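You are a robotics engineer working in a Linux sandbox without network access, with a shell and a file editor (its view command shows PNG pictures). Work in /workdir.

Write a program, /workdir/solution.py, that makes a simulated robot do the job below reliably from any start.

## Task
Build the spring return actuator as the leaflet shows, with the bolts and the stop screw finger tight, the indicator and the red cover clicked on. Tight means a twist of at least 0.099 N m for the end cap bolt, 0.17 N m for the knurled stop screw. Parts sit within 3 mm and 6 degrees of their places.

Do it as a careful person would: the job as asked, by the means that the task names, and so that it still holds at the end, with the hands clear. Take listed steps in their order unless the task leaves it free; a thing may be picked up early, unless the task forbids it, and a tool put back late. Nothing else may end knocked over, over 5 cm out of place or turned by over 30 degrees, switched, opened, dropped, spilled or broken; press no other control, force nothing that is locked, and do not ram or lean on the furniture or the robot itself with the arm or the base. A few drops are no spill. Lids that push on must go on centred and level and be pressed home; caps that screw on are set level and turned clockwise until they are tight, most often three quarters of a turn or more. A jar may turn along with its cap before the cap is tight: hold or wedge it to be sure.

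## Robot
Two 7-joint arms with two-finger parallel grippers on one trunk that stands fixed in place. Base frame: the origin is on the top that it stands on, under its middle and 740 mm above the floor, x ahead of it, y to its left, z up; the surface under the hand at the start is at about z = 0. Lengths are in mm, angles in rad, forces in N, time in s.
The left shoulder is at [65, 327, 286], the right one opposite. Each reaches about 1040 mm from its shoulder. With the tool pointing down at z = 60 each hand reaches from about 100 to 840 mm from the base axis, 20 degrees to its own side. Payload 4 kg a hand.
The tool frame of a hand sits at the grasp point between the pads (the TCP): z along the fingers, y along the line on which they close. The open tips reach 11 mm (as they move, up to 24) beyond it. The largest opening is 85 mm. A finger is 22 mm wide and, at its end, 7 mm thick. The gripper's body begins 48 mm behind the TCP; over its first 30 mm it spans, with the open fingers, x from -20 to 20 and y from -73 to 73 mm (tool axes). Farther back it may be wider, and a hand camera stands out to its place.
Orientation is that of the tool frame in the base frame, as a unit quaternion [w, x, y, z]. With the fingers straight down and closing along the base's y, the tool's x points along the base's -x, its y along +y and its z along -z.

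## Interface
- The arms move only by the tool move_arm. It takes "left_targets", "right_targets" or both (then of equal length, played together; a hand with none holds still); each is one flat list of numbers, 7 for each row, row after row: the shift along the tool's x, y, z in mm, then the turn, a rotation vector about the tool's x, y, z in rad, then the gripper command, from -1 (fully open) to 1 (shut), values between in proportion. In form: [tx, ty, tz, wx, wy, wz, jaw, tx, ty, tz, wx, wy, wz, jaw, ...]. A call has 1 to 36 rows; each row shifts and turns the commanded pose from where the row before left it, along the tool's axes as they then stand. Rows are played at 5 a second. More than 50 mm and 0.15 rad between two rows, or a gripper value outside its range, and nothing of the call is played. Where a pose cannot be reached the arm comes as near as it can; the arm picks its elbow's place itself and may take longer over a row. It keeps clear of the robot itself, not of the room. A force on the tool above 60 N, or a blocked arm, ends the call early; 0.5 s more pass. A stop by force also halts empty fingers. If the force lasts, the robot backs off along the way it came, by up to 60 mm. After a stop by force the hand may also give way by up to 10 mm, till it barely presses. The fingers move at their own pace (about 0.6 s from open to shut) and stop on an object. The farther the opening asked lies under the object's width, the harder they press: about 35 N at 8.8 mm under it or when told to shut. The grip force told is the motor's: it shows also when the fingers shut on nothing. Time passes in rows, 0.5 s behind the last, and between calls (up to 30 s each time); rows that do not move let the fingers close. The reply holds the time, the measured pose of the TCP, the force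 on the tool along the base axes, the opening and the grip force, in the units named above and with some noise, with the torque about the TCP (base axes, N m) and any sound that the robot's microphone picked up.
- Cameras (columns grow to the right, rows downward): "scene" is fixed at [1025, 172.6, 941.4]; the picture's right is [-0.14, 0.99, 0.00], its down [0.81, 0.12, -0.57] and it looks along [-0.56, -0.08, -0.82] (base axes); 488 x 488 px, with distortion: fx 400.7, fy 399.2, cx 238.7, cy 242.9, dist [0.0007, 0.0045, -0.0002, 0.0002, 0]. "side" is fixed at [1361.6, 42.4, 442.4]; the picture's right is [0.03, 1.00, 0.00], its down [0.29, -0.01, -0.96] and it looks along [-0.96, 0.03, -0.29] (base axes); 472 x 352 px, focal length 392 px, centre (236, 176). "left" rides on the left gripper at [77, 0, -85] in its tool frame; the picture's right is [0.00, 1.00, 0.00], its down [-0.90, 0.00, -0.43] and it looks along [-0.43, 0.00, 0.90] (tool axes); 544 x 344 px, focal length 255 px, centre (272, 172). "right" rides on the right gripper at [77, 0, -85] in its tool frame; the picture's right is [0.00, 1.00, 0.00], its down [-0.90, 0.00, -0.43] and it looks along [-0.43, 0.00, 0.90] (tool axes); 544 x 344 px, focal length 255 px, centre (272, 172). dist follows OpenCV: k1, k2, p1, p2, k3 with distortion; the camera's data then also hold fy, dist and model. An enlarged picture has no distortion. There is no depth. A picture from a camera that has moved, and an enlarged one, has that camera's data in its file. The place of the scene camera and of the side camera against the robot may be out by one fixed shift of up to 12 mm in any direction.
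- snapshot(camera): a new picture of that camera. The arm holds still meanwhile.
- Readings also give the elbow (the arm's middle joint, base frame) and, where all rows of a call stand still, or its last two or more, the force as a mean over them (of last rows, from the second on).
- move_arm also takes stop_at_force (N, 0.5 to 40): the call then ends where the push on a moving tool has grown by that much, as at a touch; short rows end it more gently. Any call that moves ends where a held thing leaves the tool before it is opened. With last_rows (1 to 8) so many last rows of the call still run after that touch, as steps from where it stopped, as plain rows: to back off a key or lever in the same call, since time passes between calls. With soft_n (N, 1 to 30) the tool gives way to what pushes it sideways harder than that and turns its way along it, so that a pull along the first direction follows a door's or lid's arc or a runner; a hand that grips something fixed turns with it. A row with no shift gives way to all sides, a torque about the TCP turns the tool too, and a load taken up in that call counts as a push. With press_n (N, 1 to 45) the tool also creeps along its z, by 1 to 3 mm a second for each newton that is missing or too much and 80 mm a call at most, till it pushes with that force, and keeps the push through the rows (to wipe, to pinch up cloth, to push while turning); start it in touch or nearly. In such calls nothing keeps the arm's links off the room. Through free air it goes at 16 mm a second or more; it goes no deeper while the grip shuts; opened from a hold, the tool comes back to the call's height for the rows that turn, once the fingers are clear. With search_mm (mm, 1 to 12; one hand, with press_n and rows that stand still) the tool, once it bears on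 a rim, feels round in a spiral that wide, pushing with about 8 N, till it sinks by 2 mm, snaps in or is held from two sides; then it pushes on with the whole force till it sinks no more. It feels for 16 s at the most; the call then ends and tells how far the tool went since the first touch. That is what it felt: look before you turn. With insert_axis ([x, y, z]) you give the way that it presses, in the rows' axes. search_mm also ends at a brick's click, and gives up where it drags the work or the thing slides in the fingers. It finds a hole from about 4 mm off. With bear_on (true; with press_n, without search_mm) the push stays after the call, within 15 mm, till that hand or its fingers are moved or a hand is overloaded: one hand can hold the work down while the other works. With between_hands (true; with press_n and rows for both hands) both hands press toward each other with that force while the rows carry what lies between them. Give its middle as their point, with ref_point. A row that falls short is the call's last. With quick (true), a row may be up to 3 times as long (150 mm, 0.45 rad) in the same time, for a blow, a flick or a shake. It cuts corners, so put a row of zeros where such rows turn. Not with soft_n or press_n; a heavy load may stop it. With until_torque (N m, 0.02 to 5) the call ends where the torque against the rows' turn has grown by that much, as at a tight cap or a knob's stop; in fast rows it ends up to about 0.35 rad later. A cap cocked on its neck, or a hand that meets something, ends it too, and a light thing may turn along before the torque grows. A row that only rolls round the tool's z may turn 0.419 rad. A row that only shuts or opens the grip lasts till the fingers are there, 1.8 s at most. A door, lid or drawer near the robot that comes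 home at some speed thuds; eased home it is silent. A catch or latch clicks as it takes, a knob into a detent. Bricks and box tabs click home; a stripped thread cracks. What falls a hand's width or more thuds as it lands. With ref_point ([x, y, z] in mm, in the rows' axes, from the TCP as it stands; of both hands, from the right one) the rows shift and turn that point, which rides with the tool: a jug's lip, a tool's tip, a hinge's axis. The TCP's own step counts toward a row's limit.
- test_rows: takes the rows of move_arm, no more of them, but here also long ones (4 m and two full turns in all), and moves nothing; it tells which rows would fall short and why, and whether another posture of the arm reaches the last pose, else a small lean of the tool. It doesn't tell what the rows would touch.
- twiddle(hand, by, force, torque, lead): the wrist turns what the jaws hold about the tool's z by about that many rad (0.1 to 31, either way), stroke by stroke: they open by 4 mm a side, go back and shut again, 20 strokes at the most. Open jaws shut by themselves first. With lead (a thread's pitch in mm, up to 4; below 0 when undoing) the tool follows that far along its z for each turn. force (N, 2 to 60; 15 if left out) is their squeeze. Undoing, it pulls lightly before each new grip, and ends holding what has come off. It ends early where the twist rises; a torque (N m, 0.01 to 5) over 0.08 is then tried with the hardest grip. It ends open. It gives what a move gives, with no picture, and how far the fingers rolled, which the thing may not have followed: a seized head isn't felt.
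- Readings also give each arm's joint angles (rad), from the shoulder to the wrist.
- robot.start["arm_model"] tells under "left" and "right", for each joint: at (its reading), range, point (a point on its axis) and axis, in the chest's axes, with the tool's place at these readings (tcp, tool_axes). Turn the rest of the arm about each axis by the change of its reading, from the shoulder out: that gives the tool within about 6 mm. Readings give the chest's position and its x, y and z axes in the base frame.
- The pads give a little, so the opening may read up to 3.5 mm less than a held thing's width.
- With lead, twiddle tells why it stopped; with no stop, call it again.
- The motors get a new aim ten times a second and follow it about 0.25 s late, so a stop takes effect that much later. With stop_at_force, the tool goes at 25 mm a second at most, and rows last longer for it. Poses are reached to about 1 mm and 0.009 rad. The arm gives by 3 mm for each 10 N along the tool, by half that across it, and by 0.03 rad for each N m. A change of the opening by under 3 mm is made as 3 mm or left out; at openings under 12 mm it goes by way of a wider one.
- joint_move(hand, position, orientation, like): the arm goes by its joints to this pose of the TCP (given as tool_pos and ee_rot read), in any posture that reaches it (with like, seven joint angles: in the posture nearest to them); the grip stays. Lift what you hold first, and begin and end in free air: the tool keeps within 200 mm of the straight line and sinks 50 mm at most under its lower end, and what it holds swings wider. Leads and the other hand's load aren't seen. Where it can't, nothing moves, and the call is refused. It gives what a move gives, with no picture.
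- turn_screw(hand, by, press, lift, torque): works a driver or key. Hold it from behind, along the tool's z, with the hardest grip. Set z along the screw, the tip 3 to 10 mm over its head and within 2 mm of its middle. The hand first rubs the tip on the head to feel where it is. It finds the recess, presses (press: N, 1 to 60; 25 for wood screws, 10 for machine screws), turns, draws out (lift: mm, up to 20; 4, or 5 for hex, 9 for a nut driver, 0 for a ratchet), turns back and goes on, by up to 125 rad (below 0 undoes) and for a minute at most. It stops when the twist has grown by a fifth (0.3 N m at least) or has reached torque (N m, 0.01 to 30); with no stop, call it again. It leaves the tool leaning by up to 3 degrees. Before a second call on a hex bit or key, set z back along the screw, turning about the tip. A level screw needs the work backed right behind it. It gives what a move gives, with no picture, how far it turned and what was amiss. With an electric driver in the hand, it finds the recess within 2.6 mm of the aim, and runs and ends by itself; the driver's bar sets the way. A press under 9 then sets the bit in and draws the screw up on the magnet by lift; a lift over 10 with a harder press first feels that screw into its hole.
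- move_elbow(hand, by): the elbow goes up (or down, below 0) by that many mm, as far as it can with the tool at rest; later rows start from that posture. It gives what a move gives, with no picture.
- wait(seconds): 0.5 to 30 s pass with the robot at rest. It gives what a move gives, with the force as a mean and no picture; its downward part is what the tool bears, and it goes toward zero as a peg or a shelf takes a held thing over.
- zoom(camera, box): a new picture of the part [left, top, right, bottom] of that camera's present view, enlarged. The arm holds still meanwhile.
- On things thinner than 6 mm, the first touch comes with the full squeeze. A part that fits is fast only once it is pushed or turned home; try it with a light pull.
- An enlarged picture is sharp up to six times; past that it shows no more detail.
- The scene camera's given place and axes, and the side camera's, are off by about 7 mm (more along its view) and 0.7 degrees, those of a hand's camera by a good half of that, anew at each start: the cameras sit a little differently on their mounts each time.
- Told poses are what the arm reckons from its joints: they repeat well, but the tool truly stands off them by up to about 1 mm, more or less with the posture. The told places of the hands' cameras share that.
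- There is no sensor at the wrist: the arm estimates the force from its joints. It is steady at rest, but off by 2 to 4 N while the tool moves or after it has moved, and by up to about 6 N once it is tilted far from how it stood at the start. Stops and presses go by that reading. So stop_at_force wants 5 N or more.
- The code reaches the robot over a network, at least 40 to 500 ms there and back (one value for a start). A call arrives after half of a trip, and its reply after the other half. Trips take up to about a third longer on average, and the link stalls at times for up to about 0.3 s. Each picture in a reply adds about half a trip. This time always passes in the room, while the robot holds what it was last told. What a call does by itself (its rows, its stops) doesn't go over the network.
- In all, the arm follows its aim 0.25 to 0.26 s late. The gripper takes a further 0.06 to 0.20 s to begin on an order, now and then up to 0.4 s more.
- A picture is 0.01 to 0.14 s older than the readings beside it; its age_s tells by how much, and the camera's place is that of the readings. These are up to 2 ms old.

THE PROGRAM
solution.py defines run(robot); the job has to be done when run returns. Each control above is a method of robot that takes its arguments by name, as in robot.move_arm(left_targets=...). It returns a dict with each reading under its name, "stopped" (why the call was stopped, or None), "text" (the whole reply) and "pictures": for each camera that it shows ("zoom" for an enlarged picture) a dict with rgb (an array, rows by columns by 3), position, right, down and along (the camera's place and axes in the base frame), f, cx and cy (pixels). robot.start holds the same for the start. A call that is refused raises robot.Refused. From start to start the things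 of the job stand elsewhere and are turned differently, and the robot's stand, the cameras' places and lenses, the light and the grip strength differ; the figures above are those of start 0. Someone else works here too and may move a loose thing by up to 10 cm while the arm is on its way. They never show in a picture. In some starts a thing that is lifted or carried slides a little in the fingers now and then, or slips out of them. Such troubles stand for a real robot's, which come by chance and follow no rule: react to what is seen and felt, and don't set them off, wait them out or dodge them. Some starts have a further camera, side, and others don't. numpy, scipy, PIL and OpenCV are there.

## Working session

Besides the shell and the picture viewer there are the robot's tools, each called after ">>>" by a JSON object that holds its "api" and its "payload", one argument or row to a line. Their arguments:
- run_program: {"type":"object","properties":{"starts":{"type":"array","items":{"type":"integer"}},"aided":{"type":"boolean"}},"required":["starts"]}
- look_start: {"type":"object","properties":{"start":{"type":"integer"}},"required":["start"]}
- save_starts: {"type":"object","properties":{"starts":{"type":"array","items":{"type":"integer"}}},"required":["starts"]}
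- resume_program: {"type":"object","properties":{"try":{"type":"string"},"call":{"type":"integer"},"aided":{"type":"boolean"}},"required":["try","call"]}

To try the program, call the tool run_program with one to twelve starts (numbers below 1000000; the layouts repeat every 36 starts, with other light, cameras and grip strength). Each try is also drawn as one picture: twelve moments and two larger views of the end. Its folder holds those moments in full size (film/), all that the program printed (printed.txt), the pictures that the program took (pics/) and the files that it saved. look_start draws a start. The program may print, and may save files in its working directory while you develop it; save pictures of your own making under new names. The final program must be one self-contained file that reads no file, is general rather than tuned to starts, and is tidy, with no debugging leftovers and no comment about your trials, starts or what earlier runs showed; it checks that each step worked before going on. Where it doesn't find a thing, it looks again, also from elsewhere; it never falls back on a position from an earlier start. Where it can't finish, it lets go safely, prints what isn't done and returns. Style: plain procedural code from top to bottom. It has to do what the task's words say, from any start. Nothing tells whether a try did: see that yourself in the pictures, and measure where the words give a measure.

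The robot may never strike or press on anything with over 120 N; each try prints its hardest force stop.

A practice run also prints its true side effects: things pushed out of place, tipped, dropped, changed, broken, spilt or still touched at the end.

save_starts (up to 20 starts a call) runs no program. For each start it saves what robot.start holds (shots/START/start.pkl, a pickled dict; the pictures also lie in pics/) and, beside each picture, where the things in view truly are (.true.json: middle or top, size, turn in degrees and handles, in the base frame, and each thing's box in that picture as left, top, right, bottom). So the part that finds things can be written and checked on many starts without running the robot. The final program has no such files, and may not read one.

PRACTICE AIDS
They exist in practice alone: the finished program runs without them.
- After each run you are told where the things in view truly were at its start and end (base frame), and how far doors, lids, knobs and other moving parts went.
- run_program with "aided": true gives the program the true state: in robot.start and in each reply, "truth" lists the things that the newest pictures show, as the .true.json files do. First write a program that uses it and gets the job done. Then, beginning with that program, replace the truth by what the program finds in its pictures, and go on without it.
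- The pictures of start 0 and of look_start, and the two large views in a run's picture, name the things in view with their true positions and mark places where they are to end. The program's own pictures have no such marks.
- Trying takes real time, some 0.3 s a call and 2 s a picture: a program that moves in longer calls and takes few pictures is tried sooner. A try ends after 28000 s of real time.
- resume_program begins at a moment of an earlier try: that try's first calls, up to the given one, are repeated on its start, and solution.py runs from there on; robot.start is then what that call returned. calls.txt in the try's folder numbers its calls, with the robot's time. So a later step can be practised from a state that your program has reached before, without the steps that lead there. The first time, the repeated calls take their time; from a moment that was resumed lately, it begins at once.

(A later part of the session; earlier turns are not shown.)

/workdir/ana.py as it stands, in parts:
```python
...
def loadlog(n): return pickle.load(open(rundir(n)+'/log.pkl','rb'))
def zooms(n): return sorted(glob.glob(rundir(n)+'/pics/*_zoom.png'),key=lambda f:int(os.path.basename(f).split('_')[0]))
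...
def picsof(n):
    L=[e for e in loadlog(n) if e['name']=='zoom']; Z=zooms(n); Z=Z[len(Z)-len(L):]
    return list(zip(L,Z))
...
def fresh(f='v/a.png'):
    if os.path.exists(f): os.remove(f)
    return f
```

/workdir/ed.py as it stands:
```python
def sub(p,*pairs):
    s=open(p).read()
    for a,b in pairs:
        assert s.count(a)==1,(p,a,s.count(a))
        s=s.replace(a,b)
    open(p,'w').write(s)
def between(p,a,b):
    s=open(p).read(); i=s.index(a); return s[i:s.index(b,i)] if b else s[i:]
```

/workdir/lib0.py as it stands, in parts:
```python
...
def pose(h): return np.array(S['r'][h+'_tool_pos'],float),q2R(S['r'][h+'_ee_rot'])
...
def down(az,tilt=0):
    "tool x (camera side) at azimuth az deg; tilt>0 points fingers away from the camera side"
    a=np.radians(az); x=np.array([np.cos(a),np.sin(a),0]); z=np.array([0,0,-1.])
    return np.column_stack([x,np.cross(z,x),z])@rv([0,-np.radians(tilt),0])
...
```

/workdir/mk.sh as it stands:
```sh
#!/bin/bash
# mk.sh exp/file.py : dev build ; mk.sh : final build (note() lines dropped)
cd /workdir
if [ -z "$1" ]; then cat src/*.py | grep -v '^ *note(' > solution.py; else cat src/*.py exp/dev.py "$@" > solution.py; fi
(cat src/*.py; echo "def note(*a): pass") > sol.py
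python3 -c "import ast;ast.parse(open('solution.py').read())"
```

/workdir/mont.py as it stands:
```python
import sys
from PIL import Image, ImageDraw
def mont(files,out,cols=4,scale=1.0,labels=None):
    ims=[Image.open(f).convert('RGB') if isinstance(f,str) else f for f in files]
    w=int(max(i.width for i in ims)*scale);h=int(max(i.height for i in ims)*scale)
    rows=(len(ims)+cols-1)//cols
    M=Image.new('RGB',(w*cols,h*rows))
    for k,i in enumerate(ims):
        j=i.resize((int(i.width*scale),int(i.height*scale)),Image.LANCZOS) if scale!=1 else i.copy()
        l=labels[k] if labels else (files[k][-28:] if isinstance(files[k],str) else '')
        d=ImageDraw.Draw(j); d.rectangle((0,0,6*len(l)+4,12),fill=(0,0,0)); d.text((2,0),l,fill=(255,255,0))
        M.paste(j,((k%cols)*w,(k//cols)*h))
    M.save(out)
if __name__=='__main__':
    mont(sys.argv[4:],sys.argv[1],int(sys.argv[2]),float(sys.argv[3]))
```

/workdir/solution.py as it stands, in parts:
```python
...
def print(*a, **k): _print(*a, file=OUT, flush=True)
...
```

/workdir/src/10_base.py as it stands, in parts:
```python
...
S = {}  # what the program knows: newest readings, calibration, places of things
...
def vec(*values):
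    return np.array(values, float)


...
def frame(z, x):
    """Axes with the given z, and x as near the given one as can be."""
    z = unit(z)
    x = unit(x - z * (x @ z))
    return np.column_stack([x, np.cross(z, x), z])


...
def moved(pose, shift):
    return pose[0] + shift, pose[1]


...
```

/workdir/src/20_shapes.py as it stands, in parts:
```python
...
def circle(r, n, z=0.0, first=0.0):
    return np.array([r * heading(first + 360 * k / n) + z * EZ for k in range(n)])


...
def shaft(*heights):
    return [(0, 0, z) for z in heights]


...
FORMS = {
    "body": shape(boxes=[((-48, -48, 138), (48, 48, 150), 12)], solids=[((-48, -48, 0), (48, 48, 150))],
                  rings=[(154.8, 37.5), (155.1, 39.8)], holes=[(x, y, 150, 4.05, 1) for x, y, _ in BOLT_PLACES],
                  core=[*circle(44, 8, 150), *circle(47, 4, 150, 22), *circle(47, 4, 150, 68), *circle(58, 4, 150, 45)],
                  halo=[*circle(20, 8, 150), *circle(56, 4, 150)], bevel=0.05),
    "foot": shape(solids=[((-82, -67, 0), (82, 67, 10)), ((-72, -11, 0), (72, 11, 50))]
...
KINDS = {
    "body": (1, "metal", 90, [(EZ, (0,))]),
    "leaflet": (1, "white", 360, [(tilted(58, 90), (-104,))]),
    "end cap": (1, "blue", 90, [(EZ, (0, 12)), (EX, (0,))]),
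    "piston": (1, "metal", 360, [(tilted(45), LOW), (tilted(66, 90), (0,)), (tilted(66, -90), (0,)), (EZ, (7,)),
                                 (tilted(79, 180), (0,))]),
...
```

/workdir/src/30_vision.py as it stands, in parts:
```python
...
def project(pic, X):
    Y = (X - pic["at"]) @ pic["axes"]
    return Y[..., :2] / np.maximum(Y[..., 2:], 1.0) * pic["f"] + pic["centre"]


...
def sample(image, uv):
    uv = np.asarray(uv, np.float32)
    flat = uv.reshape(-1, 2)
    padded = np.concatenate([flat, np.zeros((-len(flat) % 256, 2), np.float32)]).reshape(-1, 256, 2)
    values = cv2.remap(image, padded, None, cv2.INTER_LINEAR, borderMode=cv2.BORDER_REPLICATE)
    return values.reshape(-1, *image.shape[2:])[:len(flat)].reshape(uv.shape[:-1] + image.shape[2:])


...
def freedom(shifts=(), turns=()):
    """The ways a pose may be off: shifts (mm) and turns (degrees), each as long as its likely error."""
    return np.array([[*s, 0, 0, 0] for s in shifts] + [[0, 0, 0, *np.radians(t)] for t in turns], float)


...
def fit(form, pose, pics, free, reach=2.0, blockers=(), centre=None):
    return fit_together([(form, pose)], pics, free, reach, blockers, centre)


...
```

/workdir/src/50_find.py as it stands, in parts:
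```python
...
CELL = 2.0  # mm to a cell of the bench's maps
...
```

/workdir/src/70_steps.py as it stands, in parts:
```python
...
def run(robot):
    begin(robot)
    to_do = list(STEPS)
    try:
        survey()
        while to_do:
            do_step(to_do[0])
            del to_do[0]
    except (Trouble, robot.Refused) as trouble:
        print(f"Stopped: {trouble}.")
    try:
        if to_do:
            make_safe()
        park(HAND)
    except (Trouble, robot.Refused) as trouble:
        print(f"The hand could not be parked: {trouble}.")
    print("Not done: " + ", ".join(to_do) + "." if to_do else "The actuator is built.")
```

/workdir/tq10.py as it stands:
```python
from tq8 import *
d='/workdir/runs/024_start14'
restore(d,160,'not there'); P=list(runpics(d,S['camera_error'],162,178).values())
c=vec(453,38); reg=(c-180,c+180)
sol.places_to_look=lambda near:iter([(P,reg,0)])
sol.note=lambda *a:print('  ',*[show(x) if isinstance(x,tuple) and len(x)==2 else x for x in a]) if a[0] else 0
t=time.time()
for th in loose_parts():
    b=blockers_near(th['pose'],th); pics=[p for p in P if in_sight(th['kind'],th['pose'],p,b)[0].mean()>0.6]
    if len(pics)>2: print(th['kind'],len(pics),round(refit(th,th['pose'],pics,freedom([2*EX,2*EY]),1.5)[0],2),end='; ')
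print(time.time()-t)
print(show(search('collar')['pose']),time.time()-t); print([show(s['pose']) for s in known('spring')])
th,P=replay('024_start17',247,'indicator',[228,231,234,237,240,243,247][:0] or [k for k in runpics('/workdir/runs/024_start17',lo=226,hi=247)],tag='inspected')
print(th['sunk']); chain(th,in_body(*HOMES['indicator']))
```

```bash
cd /workdir; grep -n -B2 -A8 "seal" runs/025_start44/notes.txt | tail -16 | cut -c1-170; python3 - <<'E'
from ed import sub
sub('src/70_steps.py',
("""    except (Trouble, robot.Refused) as trouble:
        print(f"Stopped: {trouble}.")""","""    except Exception as trouble:  # whatever it is, the part in the hand is to be put down safely
        print(f"Stopped: {trouble}.")"""),
("""    except (Trouble, robot.Refused) as trouble:
        print(f"The hand could not be parked: {trouble}.")""","""    except Exception as trouble:
        print(f"The hand could not be parked: {trouble}.")"""))
E
./mk.sh; awk 'length>120 {print FILENAME": "FNR": "$0}' solution.py; head -3 solution.py; grep -n "note" solution.py
```

```text
182-[726 t=1238] measured spring [-0.47  0.17 -0.93] [ 0.01 -0.21 -0.  ] 0.89
183:[731 t=1245] not there seal B[-300.69   19.9    17.29] T0.1 z@149 x@-45.7 0.00
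184:[750 t=1270] looked for seal 0 None []
185:[756 t=1290] looked for seal 150.00 None []
186:[780 t=1310] looked for seal 0 None []
187:[804 t=1336] looked for seal 0 None []
188:[804 t=1336] FAILED seal no seal was found
189:FAILED seal no seal was found
190-[809 t=1345] inspected end cap B[  -5.01 -198.73   -0.27] T0.0 z@-60 x@67.3 0.75 0.74
191-[809 t=1345] grasp end cap ((0, 0, 38.5, 0, 240, 29.6), np.float64(0.4), 43.6)
192-[812 t=1354] hover end cap [-0.43  0.4  -0.  ] 0.76 0.75
193-[814 t=1355] hover end cap [ 0.07 -0.02  0.  ] 0.71 0.75
194-[817 t=1358] bias end cap [-0.18 -0.31  0.37] [-0.02  0.01 -0.06] 28.70
195-[819 t=1361] DROP end cap rise 0 B[  -5.53 -197.76   99.13] T0.0 z@-53 x@67.3
196-   !! [820] move_arm ['heard: thud'] None
197-Trying again: dropped for a test.
solution.py: 379:     "spring": shape([(-19, 19, 7.8)], rings=[(-15.5, 7.8), (15.5, 7.8)], core=[*shaft(-14, -9, -4, 1, 6), *circle(6, 4, -13)],
solution.py: 400:            "white": (0.05, -0.1, 0.16, 0.3, 9), "brass": (0.24, -0.76, 0.2, -9, 9), "yellow": (0.08, -0.93, 0.3, 0.15, 9),
solution.py: 630:     return np.exp(-0.5 * (off / tolerance ** 2) ** 2) * np.clip(0.5 + 4 * np.minimum(bright - least, most - bright), 0, 1)
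solution.py: 914:             total += warped * (H[2, 0] * np.arange(size[0]) + H[2, 1] * np.arange(size[1])[:, None] + H[2, 2] > 0)[..., None]
solution.py: 960:         peaks = [(smooth[row, column], moved(poses[which[row, column]], vec(*region[0], 0) + CELL * vec(column, row, 0)))
solution.py: 1017:     pics = [pics[k] for k in sorted(range(len(pics)), key=lambda k: -shown[k] * pics[k]["f"] ** 0.2)[:6] if shown[k] > 0.2]
solution.py: 1289:     """The pose set exactly into the way of resting that it is near, if the thing has a flat or round side to rest on."""
solution.py: 1307:         left, bar, right = (sample(pic["rgb"], project(pic, X + y * pose[1][:, 1]))[seen, 0] + 1 for y in (-5.5, 0, 5.5))
solution.py: 1316:     return fit(FORMS["piston rack"], pose, pics, freedom(0.3 * np.eye(3)), 1.0, blockers)[1] * shown / (shown + 50) - 0.1
solution.py: 1320:     """Of the turns that leave a thing's outline much the same, the one that shows; looks from lower down until one does."""
solution.py: 1656:     anchors = [thing["pose"][0] for thing in S["things"] if thing["kind"] == "foot" or KINDS[thing["kind"]][1] == "dark"]
import collections
import functools
import itertools
```

```bash
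cd /workdir; export OMP_NUM_THREADS=1; python3 - <<'E'
from ed import sub
sub('src/20_shapes.py',
("""rings=[(-15.5, 7.8), (15.5, 7.8)], core=[*shaft(-14, -9, -4, 1, 6), *circle(6, 4, -13)],
                    bevel=0.8),""","""rings=[(-15.5, 7.8), (15.5, 7.8)], bevel=0.8,
                    core=[*shaft(-14, -9, -4, 1, 6), *circle(6, 4, -13)]),"""),
("""           "white": (0.05, -0.1, 0.16, 0.3, 9), "brass": (0.24, -0.76, 0.2, -9, 9), "yellow": (0.08, -0.93, 0.3, 0.15, 9),
           "copper": (0.48, -0.4, 0.13, -9, 9), "orange": (0.66, -0.26, 0.2, -9, 9), "red": (0.95, -0.07, 0.3, -9, 9),
""","""           "white": (0.05, -0.1, 0.16, 0.3, 9), "brass": (0.24, -0.76, 0.2, -9, 9),
           "yellow": (0.08, -0.93, 0.3, 0.15, 9), "copper": (0.48, -0.4, 0.13, -9, 9),
           "orange": (0.66, -0.26, 0.2, -9, 9), "red": (0.95, -0.07, 0.3, -9, 9),
"""))
sub('src/30_vision.py',
("""    return np.exp(-0.5 * (off / tolerance ** 2) ** 2) * np.clip(0.5 + 4 * np.minimum(bright - least, most - bright), 0, 1)""",
"""    in_range = np.clip(0.5 + 4 * np.minimum(bright - least, most - bright), 0, 1)
    return np.exp(-0.5 * (off / tolerance ** 2) ** 2) * in_range"""))
sub('src/50_find.py',
("""            total += warped * (H[2, 0] * np.arange(size[0]) + H[2, 1] * np.arange(size[1])[:, None] + H[2, 2] > 0)[..., None]""",
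"""            depth = H[2, 0] * np.arange(size[0]) + H[2, 1] * np.arange(size[1])[:, None] + H[2, 2]
            total += warped * (depth > 0)[..., None]"""),
("""        peaks = [(smooth[row, column], moved(poses[which[row, column]], vec(*region[0], 0) + CELL * vec(column, row, 0)))
                 for row, column in zip(rows, columns)]""","""        peaks = [(smooth[y, x], moved(poses[which[y, x]], vec(*region[0], 0) + CELL * vec(x, y, 0)))
                 for y, x in zip(rows, columns)]"""),
("""    pics = [pics[k] for k in sorted(range(len(pics)), key=lambda k: -shown[k] * pics[k]["f"] ** 0.2)[:6] if shown[k] > 0.2]""",
"""    order = sorted(range(len(pics)), key=lambda k: -shown[k] * pics[k]["f"] ** 0.2)
    pics = [pics[k] for k in order[:6] if shown[k] > 0.2]"""))
sub('src/55_look.py',
("if the thing has a flat or round side to rest on.","if the thing has an even side to rest on."),
("""        left, bar, right = (sample(pic["rgb"], project(pic, X + y * pose[1][:, 1]))[seen, 0] + 1 for y in (-5.5, 0, 5.5))""",
"""        left, bar, right = (sample(pic["rgb"], project(pic, X + aside * pose[1][:, 1]))[seen, 0] + 1
                            for aside in (-5.5, 0, 5.5))"""),
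("""    return fit(FORMS["piston rack"], pose, pics, freedom(0.3 * np.eye(3)), 1.0, blockers)[1] * shown / (shown + 50) - 0.1""",
"""    share = fit(FORMS["piston rack"], pose, pics, freedom(0.3 * np.eye(3)), 1.0, blockers)[1]
    return share * shown / (shown + 50) - 0.1"""),
("the one that shows; looks from lower down until one does.","the one that shows; looks from lower down if none does."),
("Of the turns that leave a thing's outline much the same,","Of turns that leave a thing's outline much the same,"))
sub('src/60_grasp.py',
("""    anchors = [thing["pose"][0] for thing in S["things"] if thing["kind"] == "foot" or KINDS[thing["kind"]][1] == "dark"]""",
"""    anchors = [thing["pose"][0] for thing in S["things"]
               if thing["kind"] == "foot" or KINDS[thing["kind"]][1] == "dark"]"""))
s=open('src/10_base.py').read()
open('src/10_base.py','w').write('''"""Builds the spring return actuator in the leaflet's order.

The hand's camera finds each part by its colour and fixes its pose by its edges; every part is seen to be in its place
before the next is fetched. Lengths are in mm; a pose is (place, axes as a matrix's columns) in the base frame.
"""
'''+s)
E
./mk.sh; awk 'length>120 {print FILENAME": "FNR": "$0}' solution.py; python3 tq10.py | tail -4; python3 - <<'E'
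from ana import *
last=None
for e in loadlog('/workdir/runs/025_start44'):
    tr=e['truth']
    if not tr: continue
    for t in (tr['things'] if isinstance(tr,dict) else tr):
        if 'seal' in t['name'] and 'washer' not in t['name']:
            c=np.round(t['centre']).tolist()
            if c!=last: print(e['n'],c)
            last=c; seen=e['n']
    if e['n'] in (370,380,390,400,410,420): print('last seen',seen)
E
grep -n "DROP" runs/025_start44/notes.txt | cut -c1-120
```

```text
8.5s
0.9242249183496156
indicator B[ 255. -158.   13.] up[-0.  0.  1.] z@135
   direct (50, 8, -4, 180, 270, 37.4) 6.3 9s
1 [138.0, 4.0, 17.0]
last seen 370
last seen 380
last seen 390
400 [-259.0, -348.0, 29.0]
last seen 400
401 [-248.0, -367.0, 2.0]
last seen 410
last seen 420
9:[55 t=118] DROP pinion rise 0 B[ 159.8  -135.32   68.  ] T89.9 z@-90 x@67.4
27:[113 t=211] DROP bush lift 0 B[ 216.84 -130.31   73.5 ] T90.0 z@-89 x@90.5
61:[264 t=461] DROP collar rise 0 B[ 269.56 -136.11   77.58] T90.0 z@-92 x@88.1
80:[326 t=555] DROP indicator move 28 B[ 142.22 -152.37  103.44] T89.7 z@-91 x@-1.0
102:[399 t=710] DROP piston move 28 B[-293.02  -69.65  169.12] T36.6 z@149 x@-56.3
135:[544 t=961] DROP spring lift 0 B[-171.7    50.65   68.32] T0.1 z@55 x@-0.0
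195:[819 t=1361] DROP end cap rise 0 B[  -5.53 -197.76   99.13] T0.0 z@-53 x@67.3
215:[878 t=1452] DROP bolt lift 0 B[148.08  53.99 104.92] T0.1 z@3 x@-0.0
233:[947 t=1562] DROP bolt lift 0 B[194.74  54.01 105.39] T0.1 z@60 x@0.6
288:[1150 t=2028] DROP cover move 28 B[148.37 -52.76 220.98] T0.5 z@27 x@-26.7
```

```bash
cd /workdir; cp solution.py keep_final_A.py; mkdir -p bak && cp -r src bak/src_A
```

```text
(no output)
```

>>> {"api": "run_program", "payload": {
  "starts": [20,21,22,23,24,25,26,27,28,29],
  "aided": false
}}

```text
start 20: the simulator could not run this start; take another

start 21: the simulator could not run this start; take another

start 22: the simulator could not run this start; take another

start 23: the simulator could not run this start; take another

start 24: the simulator could not run this start; take another

start 25: the simulator could not run this start; take another

start 26: the simulator could not run this start; take another

start 27: the program ran to its end; ended at 727 s after 421 calls; force stops 0; side effects: none; picture: runs/026_start27/film.png
truly, at the start (base frame, mm): actuator pinion middle [573.0, 148.0, 19.0], turned 45.0 degrees; pinion bush middle [610.0, 194.0, 23.0], turned 45.0 degrees; thrust collar middle [651.0, 226.0, 21.0], turned 45.0 degrees; actuator piston middle [356.0, -200.0, 18.0], turned 34.0 degrees; return spring middle [253.0, -282.0, 19.0], turned 134.0 degrees; return spring middle [296.0, 68.0, 19.0], turned -44.0 degrees; return spring middle [427.0, 88.0, 19.0], turned 140.0 degrees; return spring middle [183.0, 173.0, 19.0], turned -118.0 degrees; return spring middle [284.0, -8.0, 19.0], turned 90.0 degrees; return spring middle [172.0, -128.0, 19.0], turned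 -124.0 degrees; end cap seal middle [138.0, -67.0, 17.0], turned 45.0 degrees; actuator end cap middle [59.0, -162.0, 26.0], turned 42.0 degrees; sealing washer middle [518.0, 260.0, 16.0], turned 45.0 degrees; indicator cap middle [689.0, 264.0, 25.0], turned 45.0 degrees; end cap bolt middle [430.0, 274.0, 34.0], turned 45.0 degrees; end cap bolt middle [462.0, 307.0, 34.0], turned 45.0 degrees
truly, at the end (base frame, mm): actuator pinion middle [375.0, 120.0, 99.0], turned 45.0 degrees; pinion bush middle [398.0, 98.0, 100.0], turned 45.0 degrees; thrust collar middle [408.0, 87.0, 99.0], turned 45.0 degrees; actuator piston middle [365.0, 131.0, 125.0], turned 45.0 degrees; return spring middle [341.0, 137.0, 163.0], turned -151.0 degrees; return spring middle [347.0, 113.0, 163.0], turned -179.0 degrees; return spring middle [427.0, 88.0, 19.0], turned 140.0 degrees; return spring middle [382.0, 148.0, 163.0], turned -73.0 degrees; return spring middle [359.0, 154.0, 163.0], turned 179.0 degrees; return spring middle [371.0, 107.0, 163.0], turned -23.0 degrees; end cap seal middle [138.0, -67.0, 17.0], turned 45.0 degrees; actuator end cap middle [59.0, -162.0, 26.0], turned 42.0 degrees; sealing washer middle [518.0, 260.0, 16.0], turned 45.0 degrees; indicator cap middle [417.0, 78.0, 99.0], turned 45.0 degrees; end cap bolt middle [430.0, 274.0, 34.0], turned 45.0 degrees; end cap bolt middle [462.0, 307.0, 34.0], turned 45.0 degrees
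Stopped: the spring can't be gripped where it lies.
Not done: springs, seal, end cap, bolts, washer, stop screw, cover.

start 28: the program ran to its end; ended at 901 s after 555 calls; force stops 0; side effects: none; picture: runs/026_start28/film.png
truly, at the start (base frame, mm): actuator pinion middle [573.0, 148.0, 19.0], turned 45.0 degrees; pinion bush middle [610.0, 194.0, 23.0], turned 45.0 degrees; thrust collar middle [651.0, 226.0, 21.0], turned 45.0 degrees; actuator piston middle [506.0, 43.0, 18.0], turned 97.0 degrees; return spring middle [22.0, -119.0, 19.0], turned 103.0 degrees; return spring middle [195.0, -283.0, 19.0], turned 71.0 degrees; return spring middle [319.0, 3.0, 19.0], turned 36.0 degrees; return spring middle [408.0, 6.0, 19.0], turned -69.0 degrees; return spring middle [203.0, 247.0, 19.0], turned 44.0 degrees; return spring middle [458.0, -79.0, 19.0], turned -8.0 degrees; end cap seal middle [138.0, -67.0, 17.0], turned 45.0 degrees; actuator end cap middle [225.0, 18.0, 26.0], turned 45.0 degrees; sealing washer middle [518.0, 260.0, 16.0], turned 45.0 degrees; indicator cap middle [689.0, 264.0, 25.0], turned 45.0 degrees; end cap bolt middle [430.0, 274.0, 34.0], turned 45.0 degrees; end cap bolt middle [462.0, 307.0, 34.0], turned 45.0 degrees
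truly, at the end (base frame, mm): actuator pinion middle [375.0, 120.0, 99.0], turned 45.0 degrees; pinion bush middle [397.0, 98.0, 100.0], turned 45.0 degrees; thrust collar middle [408.0, 87.0, 99.0], turned 45.0 degrees; actuator piston middle [365.0, 131.0, 125.0], turned 45.0 degrees; return spring middle [382.0, 148.0, 163.0], turned 175.0 degrees; return spring middle [341.0, 137.0, 163.0], turned 115.0 degrees; return spring middle [358.0, 154.0, 163.0], turned 126.0 degrees; return spring middle [347.0, 113.0, 163.0], turned -9.0 degrees; return spring middle [371.0, 106.0, 163.0], turned 36.0 degrees; return spring middle [388.0, 124.0, 163.0], turned 22.0 degrees; end cap seal middle [240.0, -41.0, 24.0], turned 24.0 degrees; actuator end cap middle [225.0, 18.0, 26.0], turned 45.0 degrees; sealing washer middle [518.0, 260.0, 16.0], turned 45.0 degrees; indicator cap middle [417.0, 78.0, 99.0], turned 45.0 degrees; end cap bolt middle [430.0, 274.0, 34.0], turned 45.0 degrees; end cap bolt middle [462.0, 307.0, 34.0], turned 45.0 degrees
Trying again: a move was cut short (stopped (left hand): the held thing left the tool; the commanded pose is now the measured one).
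Trying again: a move was cut short (stopped (left hand): the held thing left the tool; the commanded pose is now the measured one).
Stopped: no seal was found.
Not done: seal, end cap, bolts, washer, stop screw, cover.

start 29: the simulator could not run this start; take another
```

```bash
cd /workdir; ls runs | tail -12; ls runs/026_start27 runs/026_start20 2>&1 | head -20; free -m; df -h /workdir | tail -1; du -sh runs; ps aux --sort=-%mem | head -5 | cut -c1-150
```

```text
025_start48
025_start55
026_start20
026_start21
026_start22
026_start23
026_start24
026_start25
026_start26
026_start27
026_start28
026_start29
runs/026_start20:
pics
printed.txt
solution.py

runs/026_start27:
calls.txt
film
film.png
pics
printed.txt
solution.py
               total        used        free      shared  buff/cache   available
Mem:            3984         350        3682          13         151        3634
Swap:              0           0           0
/dev/vda        252G  9.3G   72G  12% /
7.7G	runs
USER       PID %CPU %MEM    VSZ   RSS TTY      STAT START   TIME COMMAND
root         1  0.2  0.3  66220 14228 ?        S<Ll Dec30   5:13 /process_api --firecracker-init --addr 0.0.0.0:2024 --max-ws-buffer-size 32768 --bloc
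agent      449  0.0  0.1   6264  5220 ?        Ss   Dec30   0:00 bash /dev/fd/3
agent    11937  0.0  0.1   7112  4224 ?        R    15:37   0:00 ps aux --sort=-%mem
```

```bash
cd /workdir; for s in 20 21 22 23 24 25 26 29; do echo "$s: $(ls runs/026_start$s/pics | wc -l) pics, last $(ls -t --full-time runs/026_start$s/pics | sed -n 2p | awk '{print $7,$9}'); $(cat runs/026_start$s/printed.txt | head -3 | cut -c1-200)"; done; ls -l --full-time runs/026_start27/film.png runs/026_start28/film.png; head -5 runs/026_start27/calls.txt | cut -c1-200; tail -12 runs/026_start27/calls.txt | cut -c1-200
```

```text
20: 416 pics, last 00:00:00.000000000 000_left.json; 
21: 448 pics, last 00:00:00.000000000 000_left.json; Trying again: the fingers did not close on the spring.
Trying again: the fingers did not close on the spring.
22: 466 pics, last 00:00:00.000000000 000_left.json; 
23: 446 pics, last 00:00:00.000000000 000_left.json; 
24: 788 pics, last 00:00:00.000000000 000_left.json; Trying again: a move was cut short (stopped in row 4 (left hand): the held thing left the tool; the commanded pose is now the measured one).
Trying again: the piston could not be made out.
Trying again: the piston could not be made out.
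25: 466 pics, last 00:00:00.000000000 000_left.json; Trying again: the bush is not where it was.
Trying again: a move was cut short (stopped (left hand): the held thing left the tool; the commanded pose is now the measured one).
26: 462 pics, last 00:00:00.000000000 000_left.json; 
29: 456 pics, last 00:00:00.000000000 000_left.json; 
-rw-r--r-- 1 agent agent 1200206 1970-01-01 00:00:00.000000000 +0000 runs/026_start27/film.png
-rw-r--r-- 1 agent agent 1235949 1970-01-01 00:00:00.000000000 +0000 runs/026_start28/film.png
1 5.1 s joint_move
2 10.2 s joint_move
3 13.6 s joint_move
4 16.9 s joint_move
5 17.1 s zoom
410 679.4 s move_arm
411 679.5 s zoom
412 682.1 s joint_move
413 682.2 s zoom
414 683.7 s move_arm
415 685.5 s joint_move
416 686.5 s move_arm
417 686.7 s zoom
418 689.4 s joint_move
419 689.6 s zoom
420 720.7 s move_arm
421 726.5 s joint_move
```

View /workdir/runs/026_start27/film.png

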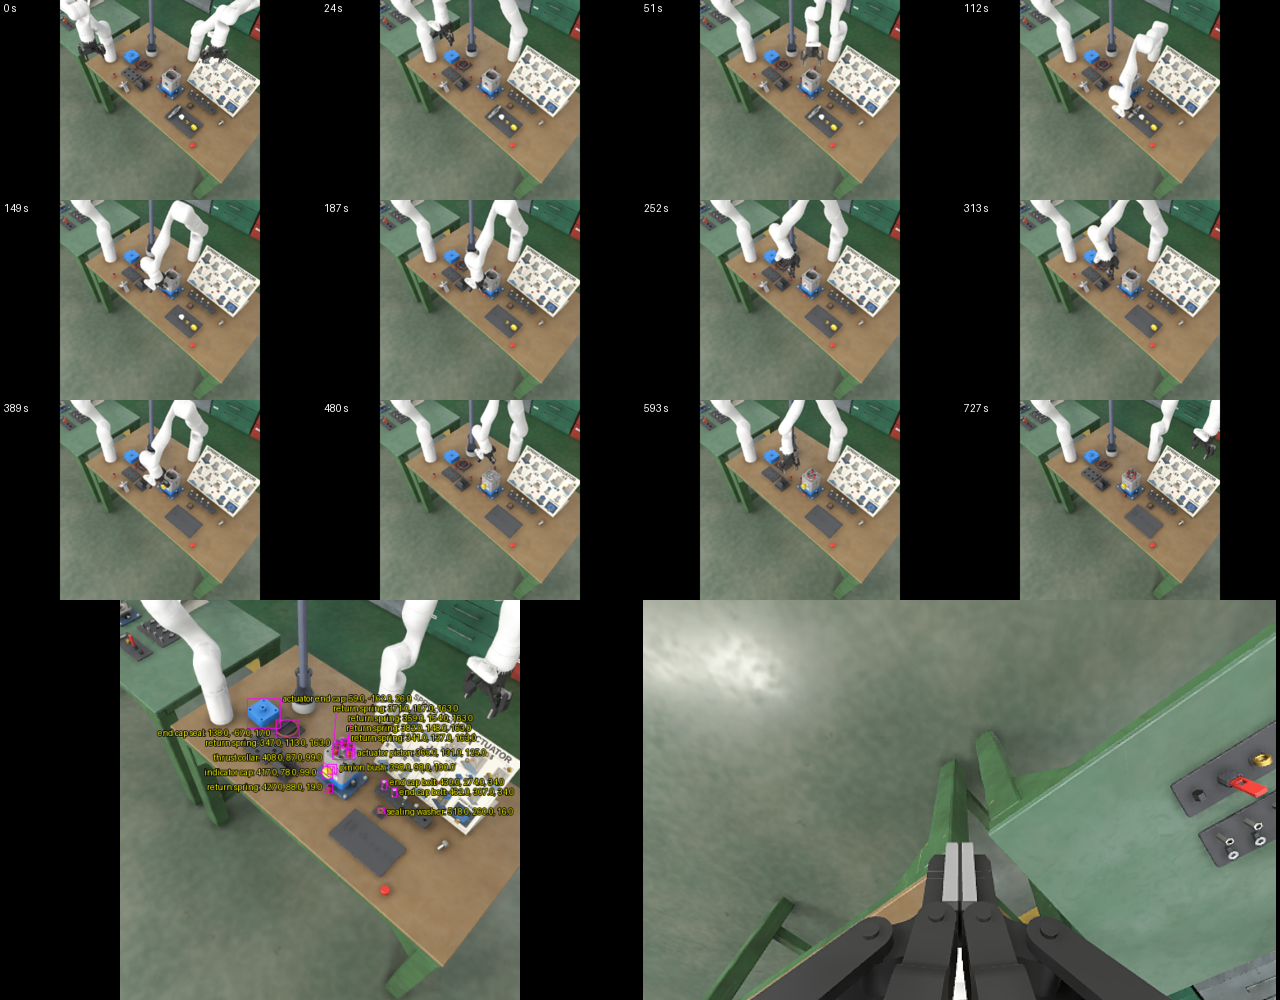

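```bash
cd /workdir; export OMP_NUM_THREADS=1; rm -rf runs/013_* runs/015_* runs/016_* 2>/dev/null; f(){ echo "== $1"; grep -A$3 -E "$2" runs/025_start$1/notes.txt | grep -vE "hover|bias|slide|guarded|press|measured|dropped for|thud" | cut -c1-135 | head -$4; }; f 38 "DROP bolt" 14 20; f 39 "DROP piston" 30 14; f 39 "DROP cover" 30 10;  f 42 "DROP spring move" 12 8; f 43 "DROP seal" 30 12; f 43 "DROP bolt" 12 30
```

```text
== 38
[732 t=1082] DROP bolt move 28 B[112.11 -14.21 223.25] T0.2 z@-1 x@-16.8
[740 t=1093] inspected bolt B[ 36.24 -85.42   6.97] T87.0 z@-112 x@19.7 0.43 0.43
[740 t=1093] grasp bolt None
[740 t=1093] FAILED bolt the bolt can't be gripped where it lies
FAILED bolt the bolt can't be gripped where it lies
[745 t=1115] inspected bolt B[240.3   54.26  53.66] T0.0 z@-89 x@0.6 0.75 0.73
[745 t=1115] grasp bolt ((0, 0, -1.5, 0, 270, 13), np.float64(0.3), 27)
[754 t=1127] DROP bolt lift 0 B[239.76  54.59 103.66] T0.1 z@26 x@0.1
[764 t=1139] inspected bolt B[235.84 116.37  11.79] T87.0 z@-3 x@165.8 0.48 0.49
[764 t=1139] grasp bolt None
[764 t=1139] FAILED bolt the bolt can't be gripped where it lies
FAILED bolt the bolt can't be gripped where it lies
[769 t=1152] inspected bolt B[285.84  54.27  52.98] T0.0 z@-49 x@0.6 0.70 0.69
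[769 t=1152] grasp bolt ((0, 0, -1.5, 0, 330, 13), np.float64(0.1), 27)
[797 t=1187] inspected washer B[200.01 -17.45  15.74] T0.0 z@-61 x@-45.6 0.87 0.88
== 39
[243 t=429] DROP piston rise 0 B[-54.34 197.65 134.95] T44.9 z@-162 x@18.1
[252 t=444] not there piston B[-68.43 208.63  72.93] T1.0 z@-95 x@-15.5 0.02
[270 t=468] looked for piston 0 None []
[276 t=499] looked for piston 150.00 None []
[300 t=528] looked for piston 0 B[-309.27  109.97   36.18] T40.2 z@-149 x@30.1 []
[304 t=550] not there piston B[-311.25  113.64   37.32] T40.4 z@-143 x@33.9 0.21
[322 t=572] looked for piston 0 None []
[328 t=604] looked for piston 150.00 None []
[352 t=633] looked for piston 0 B[-308.18  107.31   36.91] T47.4 z@-120 x@55.4 []
[356 t=656] not there piston B[-313.1    88.7    41.35] T76.1 z@87 x@85.9 0.24
[374 t=677] looked for piston 0 None []
[380 t=707] looked for piston 150.00 None []
[404 t=737] looked for piston 0 B[-309.52  109.41   36.06] T41.8 z@-142 x@37.4 []
[408 t=760] not there piston B[-309.85  113.64   36.12] T38.4 z@-130 x@51.5 0.21
== 39
[2732 t=5266] DROP cover rise 0 B[  52.53 -126.25   62.15] T0.2 z@90 x@-0.0
[2742 t=5279] inspected cover B[  44.93 -175.98   19.62] T180.0 z@44 x@-44.6 0.99 0.99
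[2742 t=5279] grasp cover None
[2747 t=5288] inspected spring B[  61.31 -191.58   17.94] T0.0 z@-84 x@-45.7 0.96 0.96
[2747 t=5288] set up spring (0, 0, 8, 0, 240, 15.6) B[  76.41 -127.39   19.  ] T0.0 z@0 x@44.3 0.19
[2771 t=5324] inspected cover B[  39.53 -175.17    0.69] T0.0 z@101 x@-45.7 0.94 0.98
[2771 t=5324] grasp cover ((0, 0, 4, 0, 270, 28), np.float64(0.8), 42)
[2788 t=5363] searched 10.20  None
[2796 t=5387] searched 9.50  None
[2804 t=5411] searched 8.80  None
== 42
[493 t=898] DROP spring move 28 B[-226.83  -35.44  131.58] T10.9 z@-162 x@72.4
[502 t=910] not there spring B[-148.48  -45.61   15.  ] T10.4 z@-161 x@72.3 0.00
[520 t=932] looked for spring 0 B[-228.85   44.15   13.71] T90.0 z@-6 x@174.2 []
[525 t=944] inspected spring B[-233.35   45.67   10.3 ] T78.2 z@177 x@-32.8 0.84 0.83
[525 t=944] grasp spring ((70, 2.5, -4, 180, 0, 15.6), np.float64(7.9), 29.6)
Taking another way: it found no way there; nothing moved.
Taking another way: it found no way there; nothing moved.
== 43
[653 t=1182] DROP seal move 28 B[-209.78  -16.92  125.84] T0.6 z@71 x@-0.6
[662 t=1195] not there seal B[-140.08  -33.66   15.  ] T0.6 z@69 x@-0.7 0.00
[680 t=1218] looked for seal 0 B[-174.62   79.76    2.37] T0.1 z@-120 x@-45.7 []
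[685 t=1231] inspected seal B[-174.58   79.51    2.04] T0.0 z@105 x@-45.7 0.96 0.91
[685 t=1231] grasp seal None
[685 t=1231] set up seal (0, 0, -1.4, 0, 165, 4.6) B[  -3.11 -126.04    2.3 ] T0.0 z@0 x@89.3 5.56
[706 t=1273] inspected seal B[  19.41 -149.09    1.95] T0.0 z@-155 x@-45.7 0.92 0.89
[706 t=1273] grasp seal None
[706 t=1273] set up seal (0, 0, -1.4, 0, 285, 4.6) B[-150.24   10.35    2.3 ] T0.0 z@0 x@-60.7 5.24
[731 t=1315] inspected seal B[-149.81   10.41    1.67] T0.0 z@36 x@-60.5 0.96 0.88
[731 t=1315] grasp seal None
[731 t=1315] set up seal (0, 0, -1.4, 0, 225, 4.6) B[  -3.11 -126.04    2.3 ] T0.0 z@0 x@29.3 5.25
== 43
[922 t=1649] DROP bolt move 28 B[ 46.24   5.19 296.29] T0.0 z@-0 x@0.4
[930 t=1661] not there bolt B[-59.85  20.3   54.02] T0.2 z@-174 x@-29.8 0.20
[949 t=1687] looked for bolt 0 B[133.81 100.43   6.37] T87.0 z@6 x@-173.5 []
[954 t=1703] inspected bolt B[145.15 102.71   6.33] T89.4 z@8 x@-95.2 0.30 0.50
[954 t=1703] grasp bolt None
[954 t=1703] set up bolt (90, 2.5, -52, 180, 0, 7.6) B[  77.93 -129.03    6.39] T87.0 z@-135 x@44.9 3.54
[978 t=1752] inspected bolt B[  78.69 -128.2     6.38] T87.0 z@-136 x@45.7 0.63 0.67
[978 t=1752] grasp bolt ((80, 5, -1.5, 0, 0, 13), np.float64(9.1), 27)
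--
[1031 t=1870] DROP bolt move 28 B[106.97 -16.44 225.45] T0.2 z@-4 x@-26.8
[1040 t=1883] not there bolt B[100.53 -56.1    6.46] T86.6 z@165 x@-23.5 0.28
[1058 t=1912] looked for bolt 0 B[ 91.78 -59.4    6.39] T87.0 z@65 x@-115.4 ['seal']
[1065 t=1930] inspected bolt B[ 91.71 -59.13   5.58] T87.0 z@66 x@-77.5 0.65 0.68
[1065 t=1930] grasp bolt None
[1065 t=1930] FAILED bolt the bolt can't be gripped where it lies
FAILED bolt the bolt can't be gripped where it lies
[1070 t=1955] inspected bolt B[240.06  54.85  52.76] T0.0 z@-73 x@-0.0 0.65 0.64
[1070 t=1955] grasp bolt ((0, 0, -1.5, 0, 270, 13), np.float64(0.2), 27)
--
[1079 t=1969] DROP bolt lift 0 B[240.4   54.94 102.86] T0.1 z@180 x@0.0
[1089 t=1983] not there bolt B[238.65  54.54  15.22] T0.5 z@57 x@14.8 0.22
[1107 t=2010] looked for bolt 0 None []
[1113 t=2037] looked for bolt 190.00 None []
[1137 t=2062] looked for bolt 0 None []
[1161 t=2094] looked for bolt 0 B[-492.84 -284.41    6.39] T87.0 z@-11 x@168.9 []
[1166 t=2113] not there bolt B[-492.72 -336.67   12.39] T87.0 z@-155 x@24.7 0.02
[1166 t=2113] looked for bolt 0 None []
[1172 t=2137] looked for bolt 190.00 B[  2.73  58.5  196.34] T87.0 z@26 x@-154.2 []
[1176 t=2144] not there bolt B[  0.99  66.83 196.82] T87.3 z@37 x@-152.0 0.29
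[1195 t=2172] looked for bolt 0 B[189.9  55.4  54. ] T0.1 z@-95 x@-28.2 []
```

```bash
cd /workdir; export OMP_NUM_THREADS=1; cat > mv.py <<'E'
"mv.py cols scale RUN:START:call,call ... -> v/a.png"
from ana import *
import sys
from PIL import ImageDraw
cols,sc=int(sys.argv[1]),float(sys.argv[2]); ims=[]
for a in sys.argv[3:]:
    r,s,cs=a.split(':'); P={e['n']:f for e,f in picsof(f'/workdir/runs/{r}_start{s}')}
    for c in cs.split(','):
        n=max(k for k in P if k<=int(c)); im=Image.open(P[n]).convert('RGB').resize((int(544*sc),int(344*sc))); ImageDraw.Draw(im).text((3,3),f'{s}:{n}',fill=(255,255,0)); ims.append(im)
w,h=ims[0].size; W=Image.new('RGB',(w*cols,h*-(-len(ims)//cols)))
for k,im in enumerate(ims): W.paste(im,(w*(k%cols),h*(k//cols)))
W.save(fresh())
E
python3 mv.py 4 0.6 025:36:807,822 025:38:740,764,818,825 025:39:302,304 025:43:1065,1089 025:47:757,759 025:42:525 025:48:251,257 025:39:2742; grep -A30 "DROP spring move" runs/025_start42/notes.txt | tail -20 | grep -vE "hover" | cut -c1-150; grep -A12 "DROP washer" runs/025_start38/notes.txt | tail -6 | cut -c1-150
```

```text
Taking another way: it found no way there; nothing moved.
[541 t=977] slide spring [-0.61  0.   -2.13] [ 0.01  2.9  -0.  ] 0.88 0.78
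[543 t=981] guarded spring -2.30 None
[552 t=995] measured spring [ 0.28  0.27 -0.95] [ 0.  -0.2 -0. ] 0.93
[558 t=1003] inspected spring B[-190.     -3.35   17.79] T0.0 z@-90 x@-45.7 0.97 0.97
[558 t=1003] grasp spring ((0, 0, 8, 0, 255, 15.6), np.float64(0.4), 29.6)
[567 t=1013] bias spring [-0.01 -0.05  0.5 ] [ 0.08 -0.02 -0.  ] 16.10
[572 t=1022] slide spring [-0.06 -0.23  1.41] [-0.85  0.23  0.  ] 0.82 0.89
[574 t=1026] guarded spring -0.00 stopped in.. the force on the tool changed
[582 t=1037] measured spring [ 0.03  0.34 -1.16] [ 0.02 -0.06 -0.  ] 0.91
[588 t=1044] inspected spring B[-131.74   61.48   17.79] T0.0 z@17 x@-45.7 0.94 0.94
[588 t=1044] grasp spring ((0, 0, 8, 0, 225, 15.6), np.float64(2.0), 29.6)
[597 t=1058] bias spring [0.12 0.12 0.62] [ 0.35 -0.35  0.  ] 15.60
[602 t=1065] slide spring [0.11 0.11 0.8 ] [ 0.3 -0.3 -0. ] 0.92 0.94
[604 t=1069] guarded spring -1.30 None
[612 t=1079] measured spring [ 0.01  0.16 -0.92] [ 0.16 -0.26 -0.  ] 0.90
[838 t=1241] inspected washer B[169.43 -23.74   4.9 ] T17.5 z@-178 x@-46.1 0.48 0.48
[838 t=1241] grasp washer ((30, 8, -2.8, 0, 0, 20.6), np.float64(4.0), 34.6)
[842 t=1253] hover washer [-0.37  0.13  0.  ] 0.97 0.48
[844 t=1254] hover washer [-0.01 -0.12  0.  ] 0.96 0.48
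Trying again: the fingers did not close on the washer.
[857 t=1268] not there washer B[161.7  -12.49   1.44] T0.0 z@-72 x@-45.6 0.03
```

View /workdir/v/a.png

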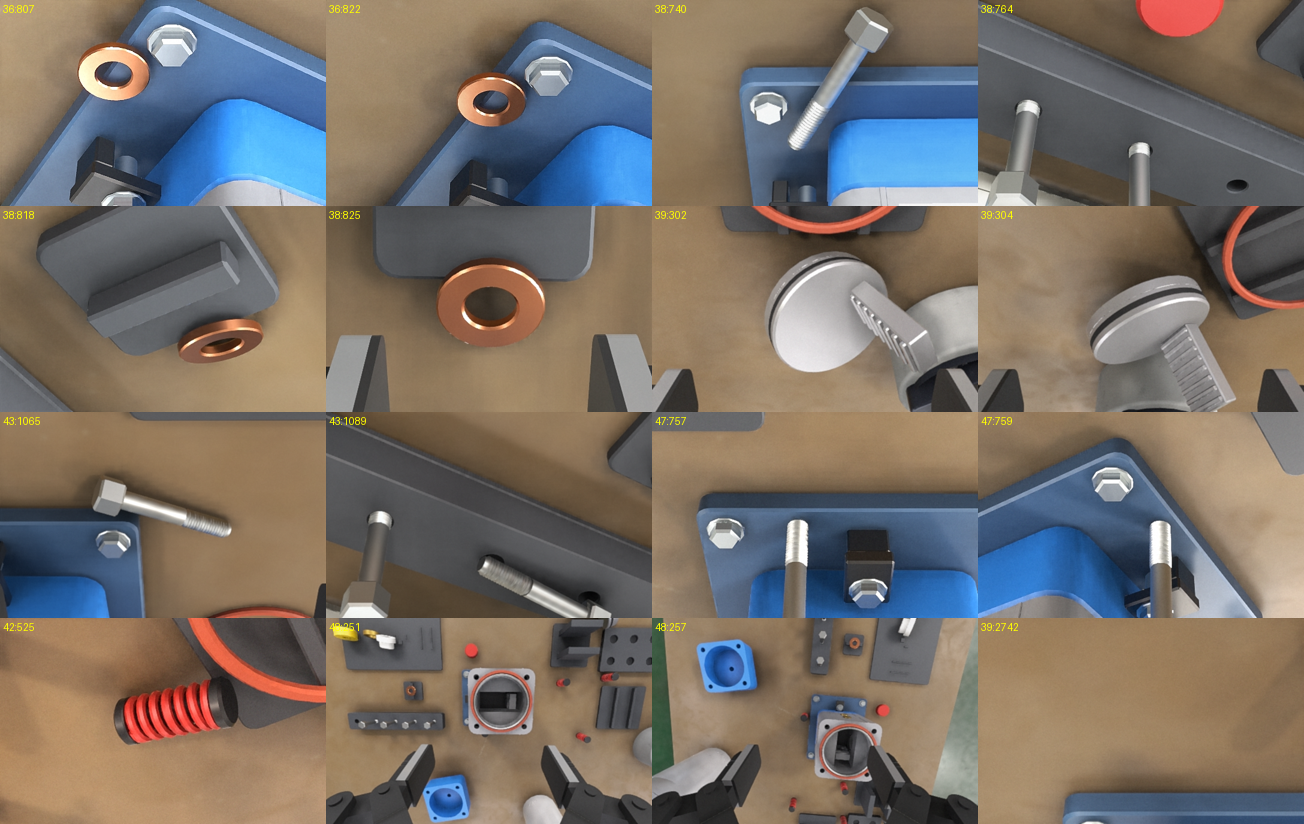

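```bash
cd /workdir; export OMP_NUM_THREADS=1
cat > mz.py <<'E'
"mz.py cols scale RUN:START:a-b[/step] (picture numbers, for runs without log)"
from ana import *
import sys
from PIL import ImageDraw
cols,sc=int(sys.argv[1]),float(sys.argv[2]); ims=[]
for a in sys.argv[3:]:
    r,s,cs=a.split(':'); Z=zooms(f'/workdir/runs/{r}_start{s}')
    for c in cs.split(','):
        c,_,st=c.partition('/'); lo,_,hi=c.partition('-')
        for n in range(int(lo),min(int(hi or lo)+1,len(Z)),int(st or 1)):
            im=Image.open(Z[n]).convert('RGB').resize((int(544*sc),int(344*sc))); ImageDraw.Draw(im).text((3,3),f'{s}:{n}',fill=(255,255,0)); ims.append(im)
w,h=ims[0].size; W=Image.new('RGB',(w*cols,h*-(-len(ims)//cols)))
for k,im in enumerate(ims): W.paste(im,(w*(k%cols),h*(k//cols)))
W.save(fresh())
E
for s in 21 24 25 28; do echo $s $(ls runs/026_start$s/pics/*zoom.png | wc -l); done; ls runs/024_start8/pics/*zoom.png | wc -l; python3 mz.py 10 0.25 026:21:80-149 
```

```text
21 220
24 390
25 229
28 196
236
```

View /workdir/v/a.png

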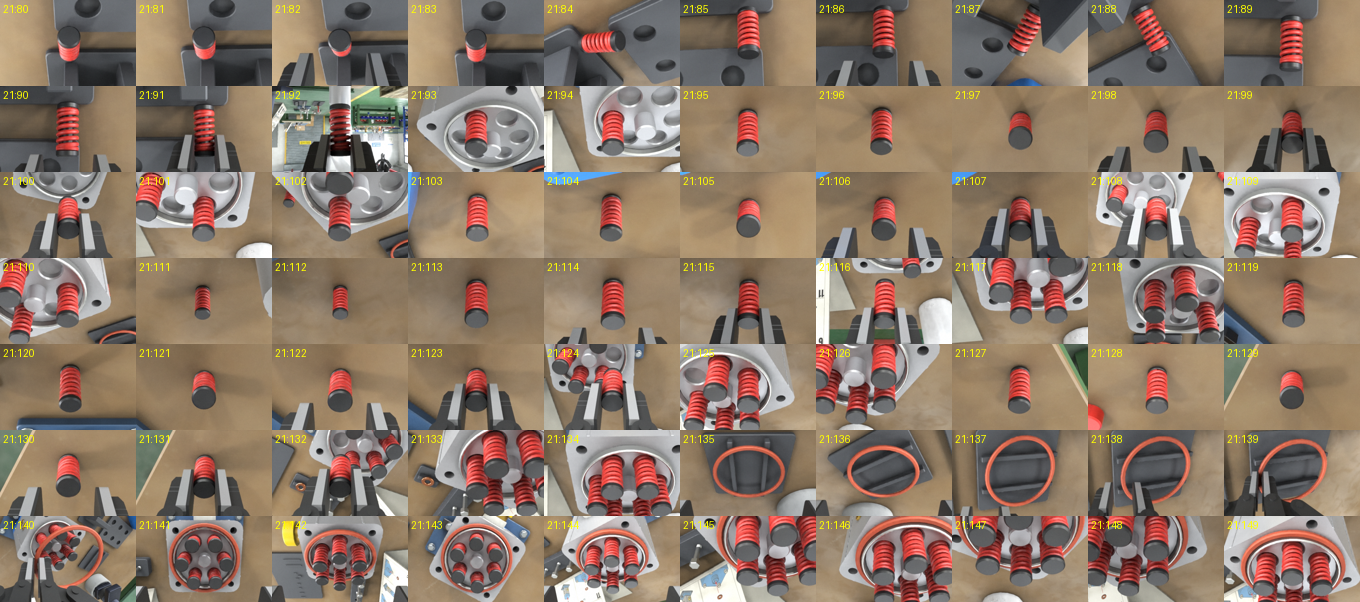

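```bash
cd /workdir; export OMP_NUM_THREADS=1; python3 mz.py 8 0.3 026:24:68-78,92-94,108-111,140-260/8 026:28:128-146,150,155,160
```

```text
(no output)
```

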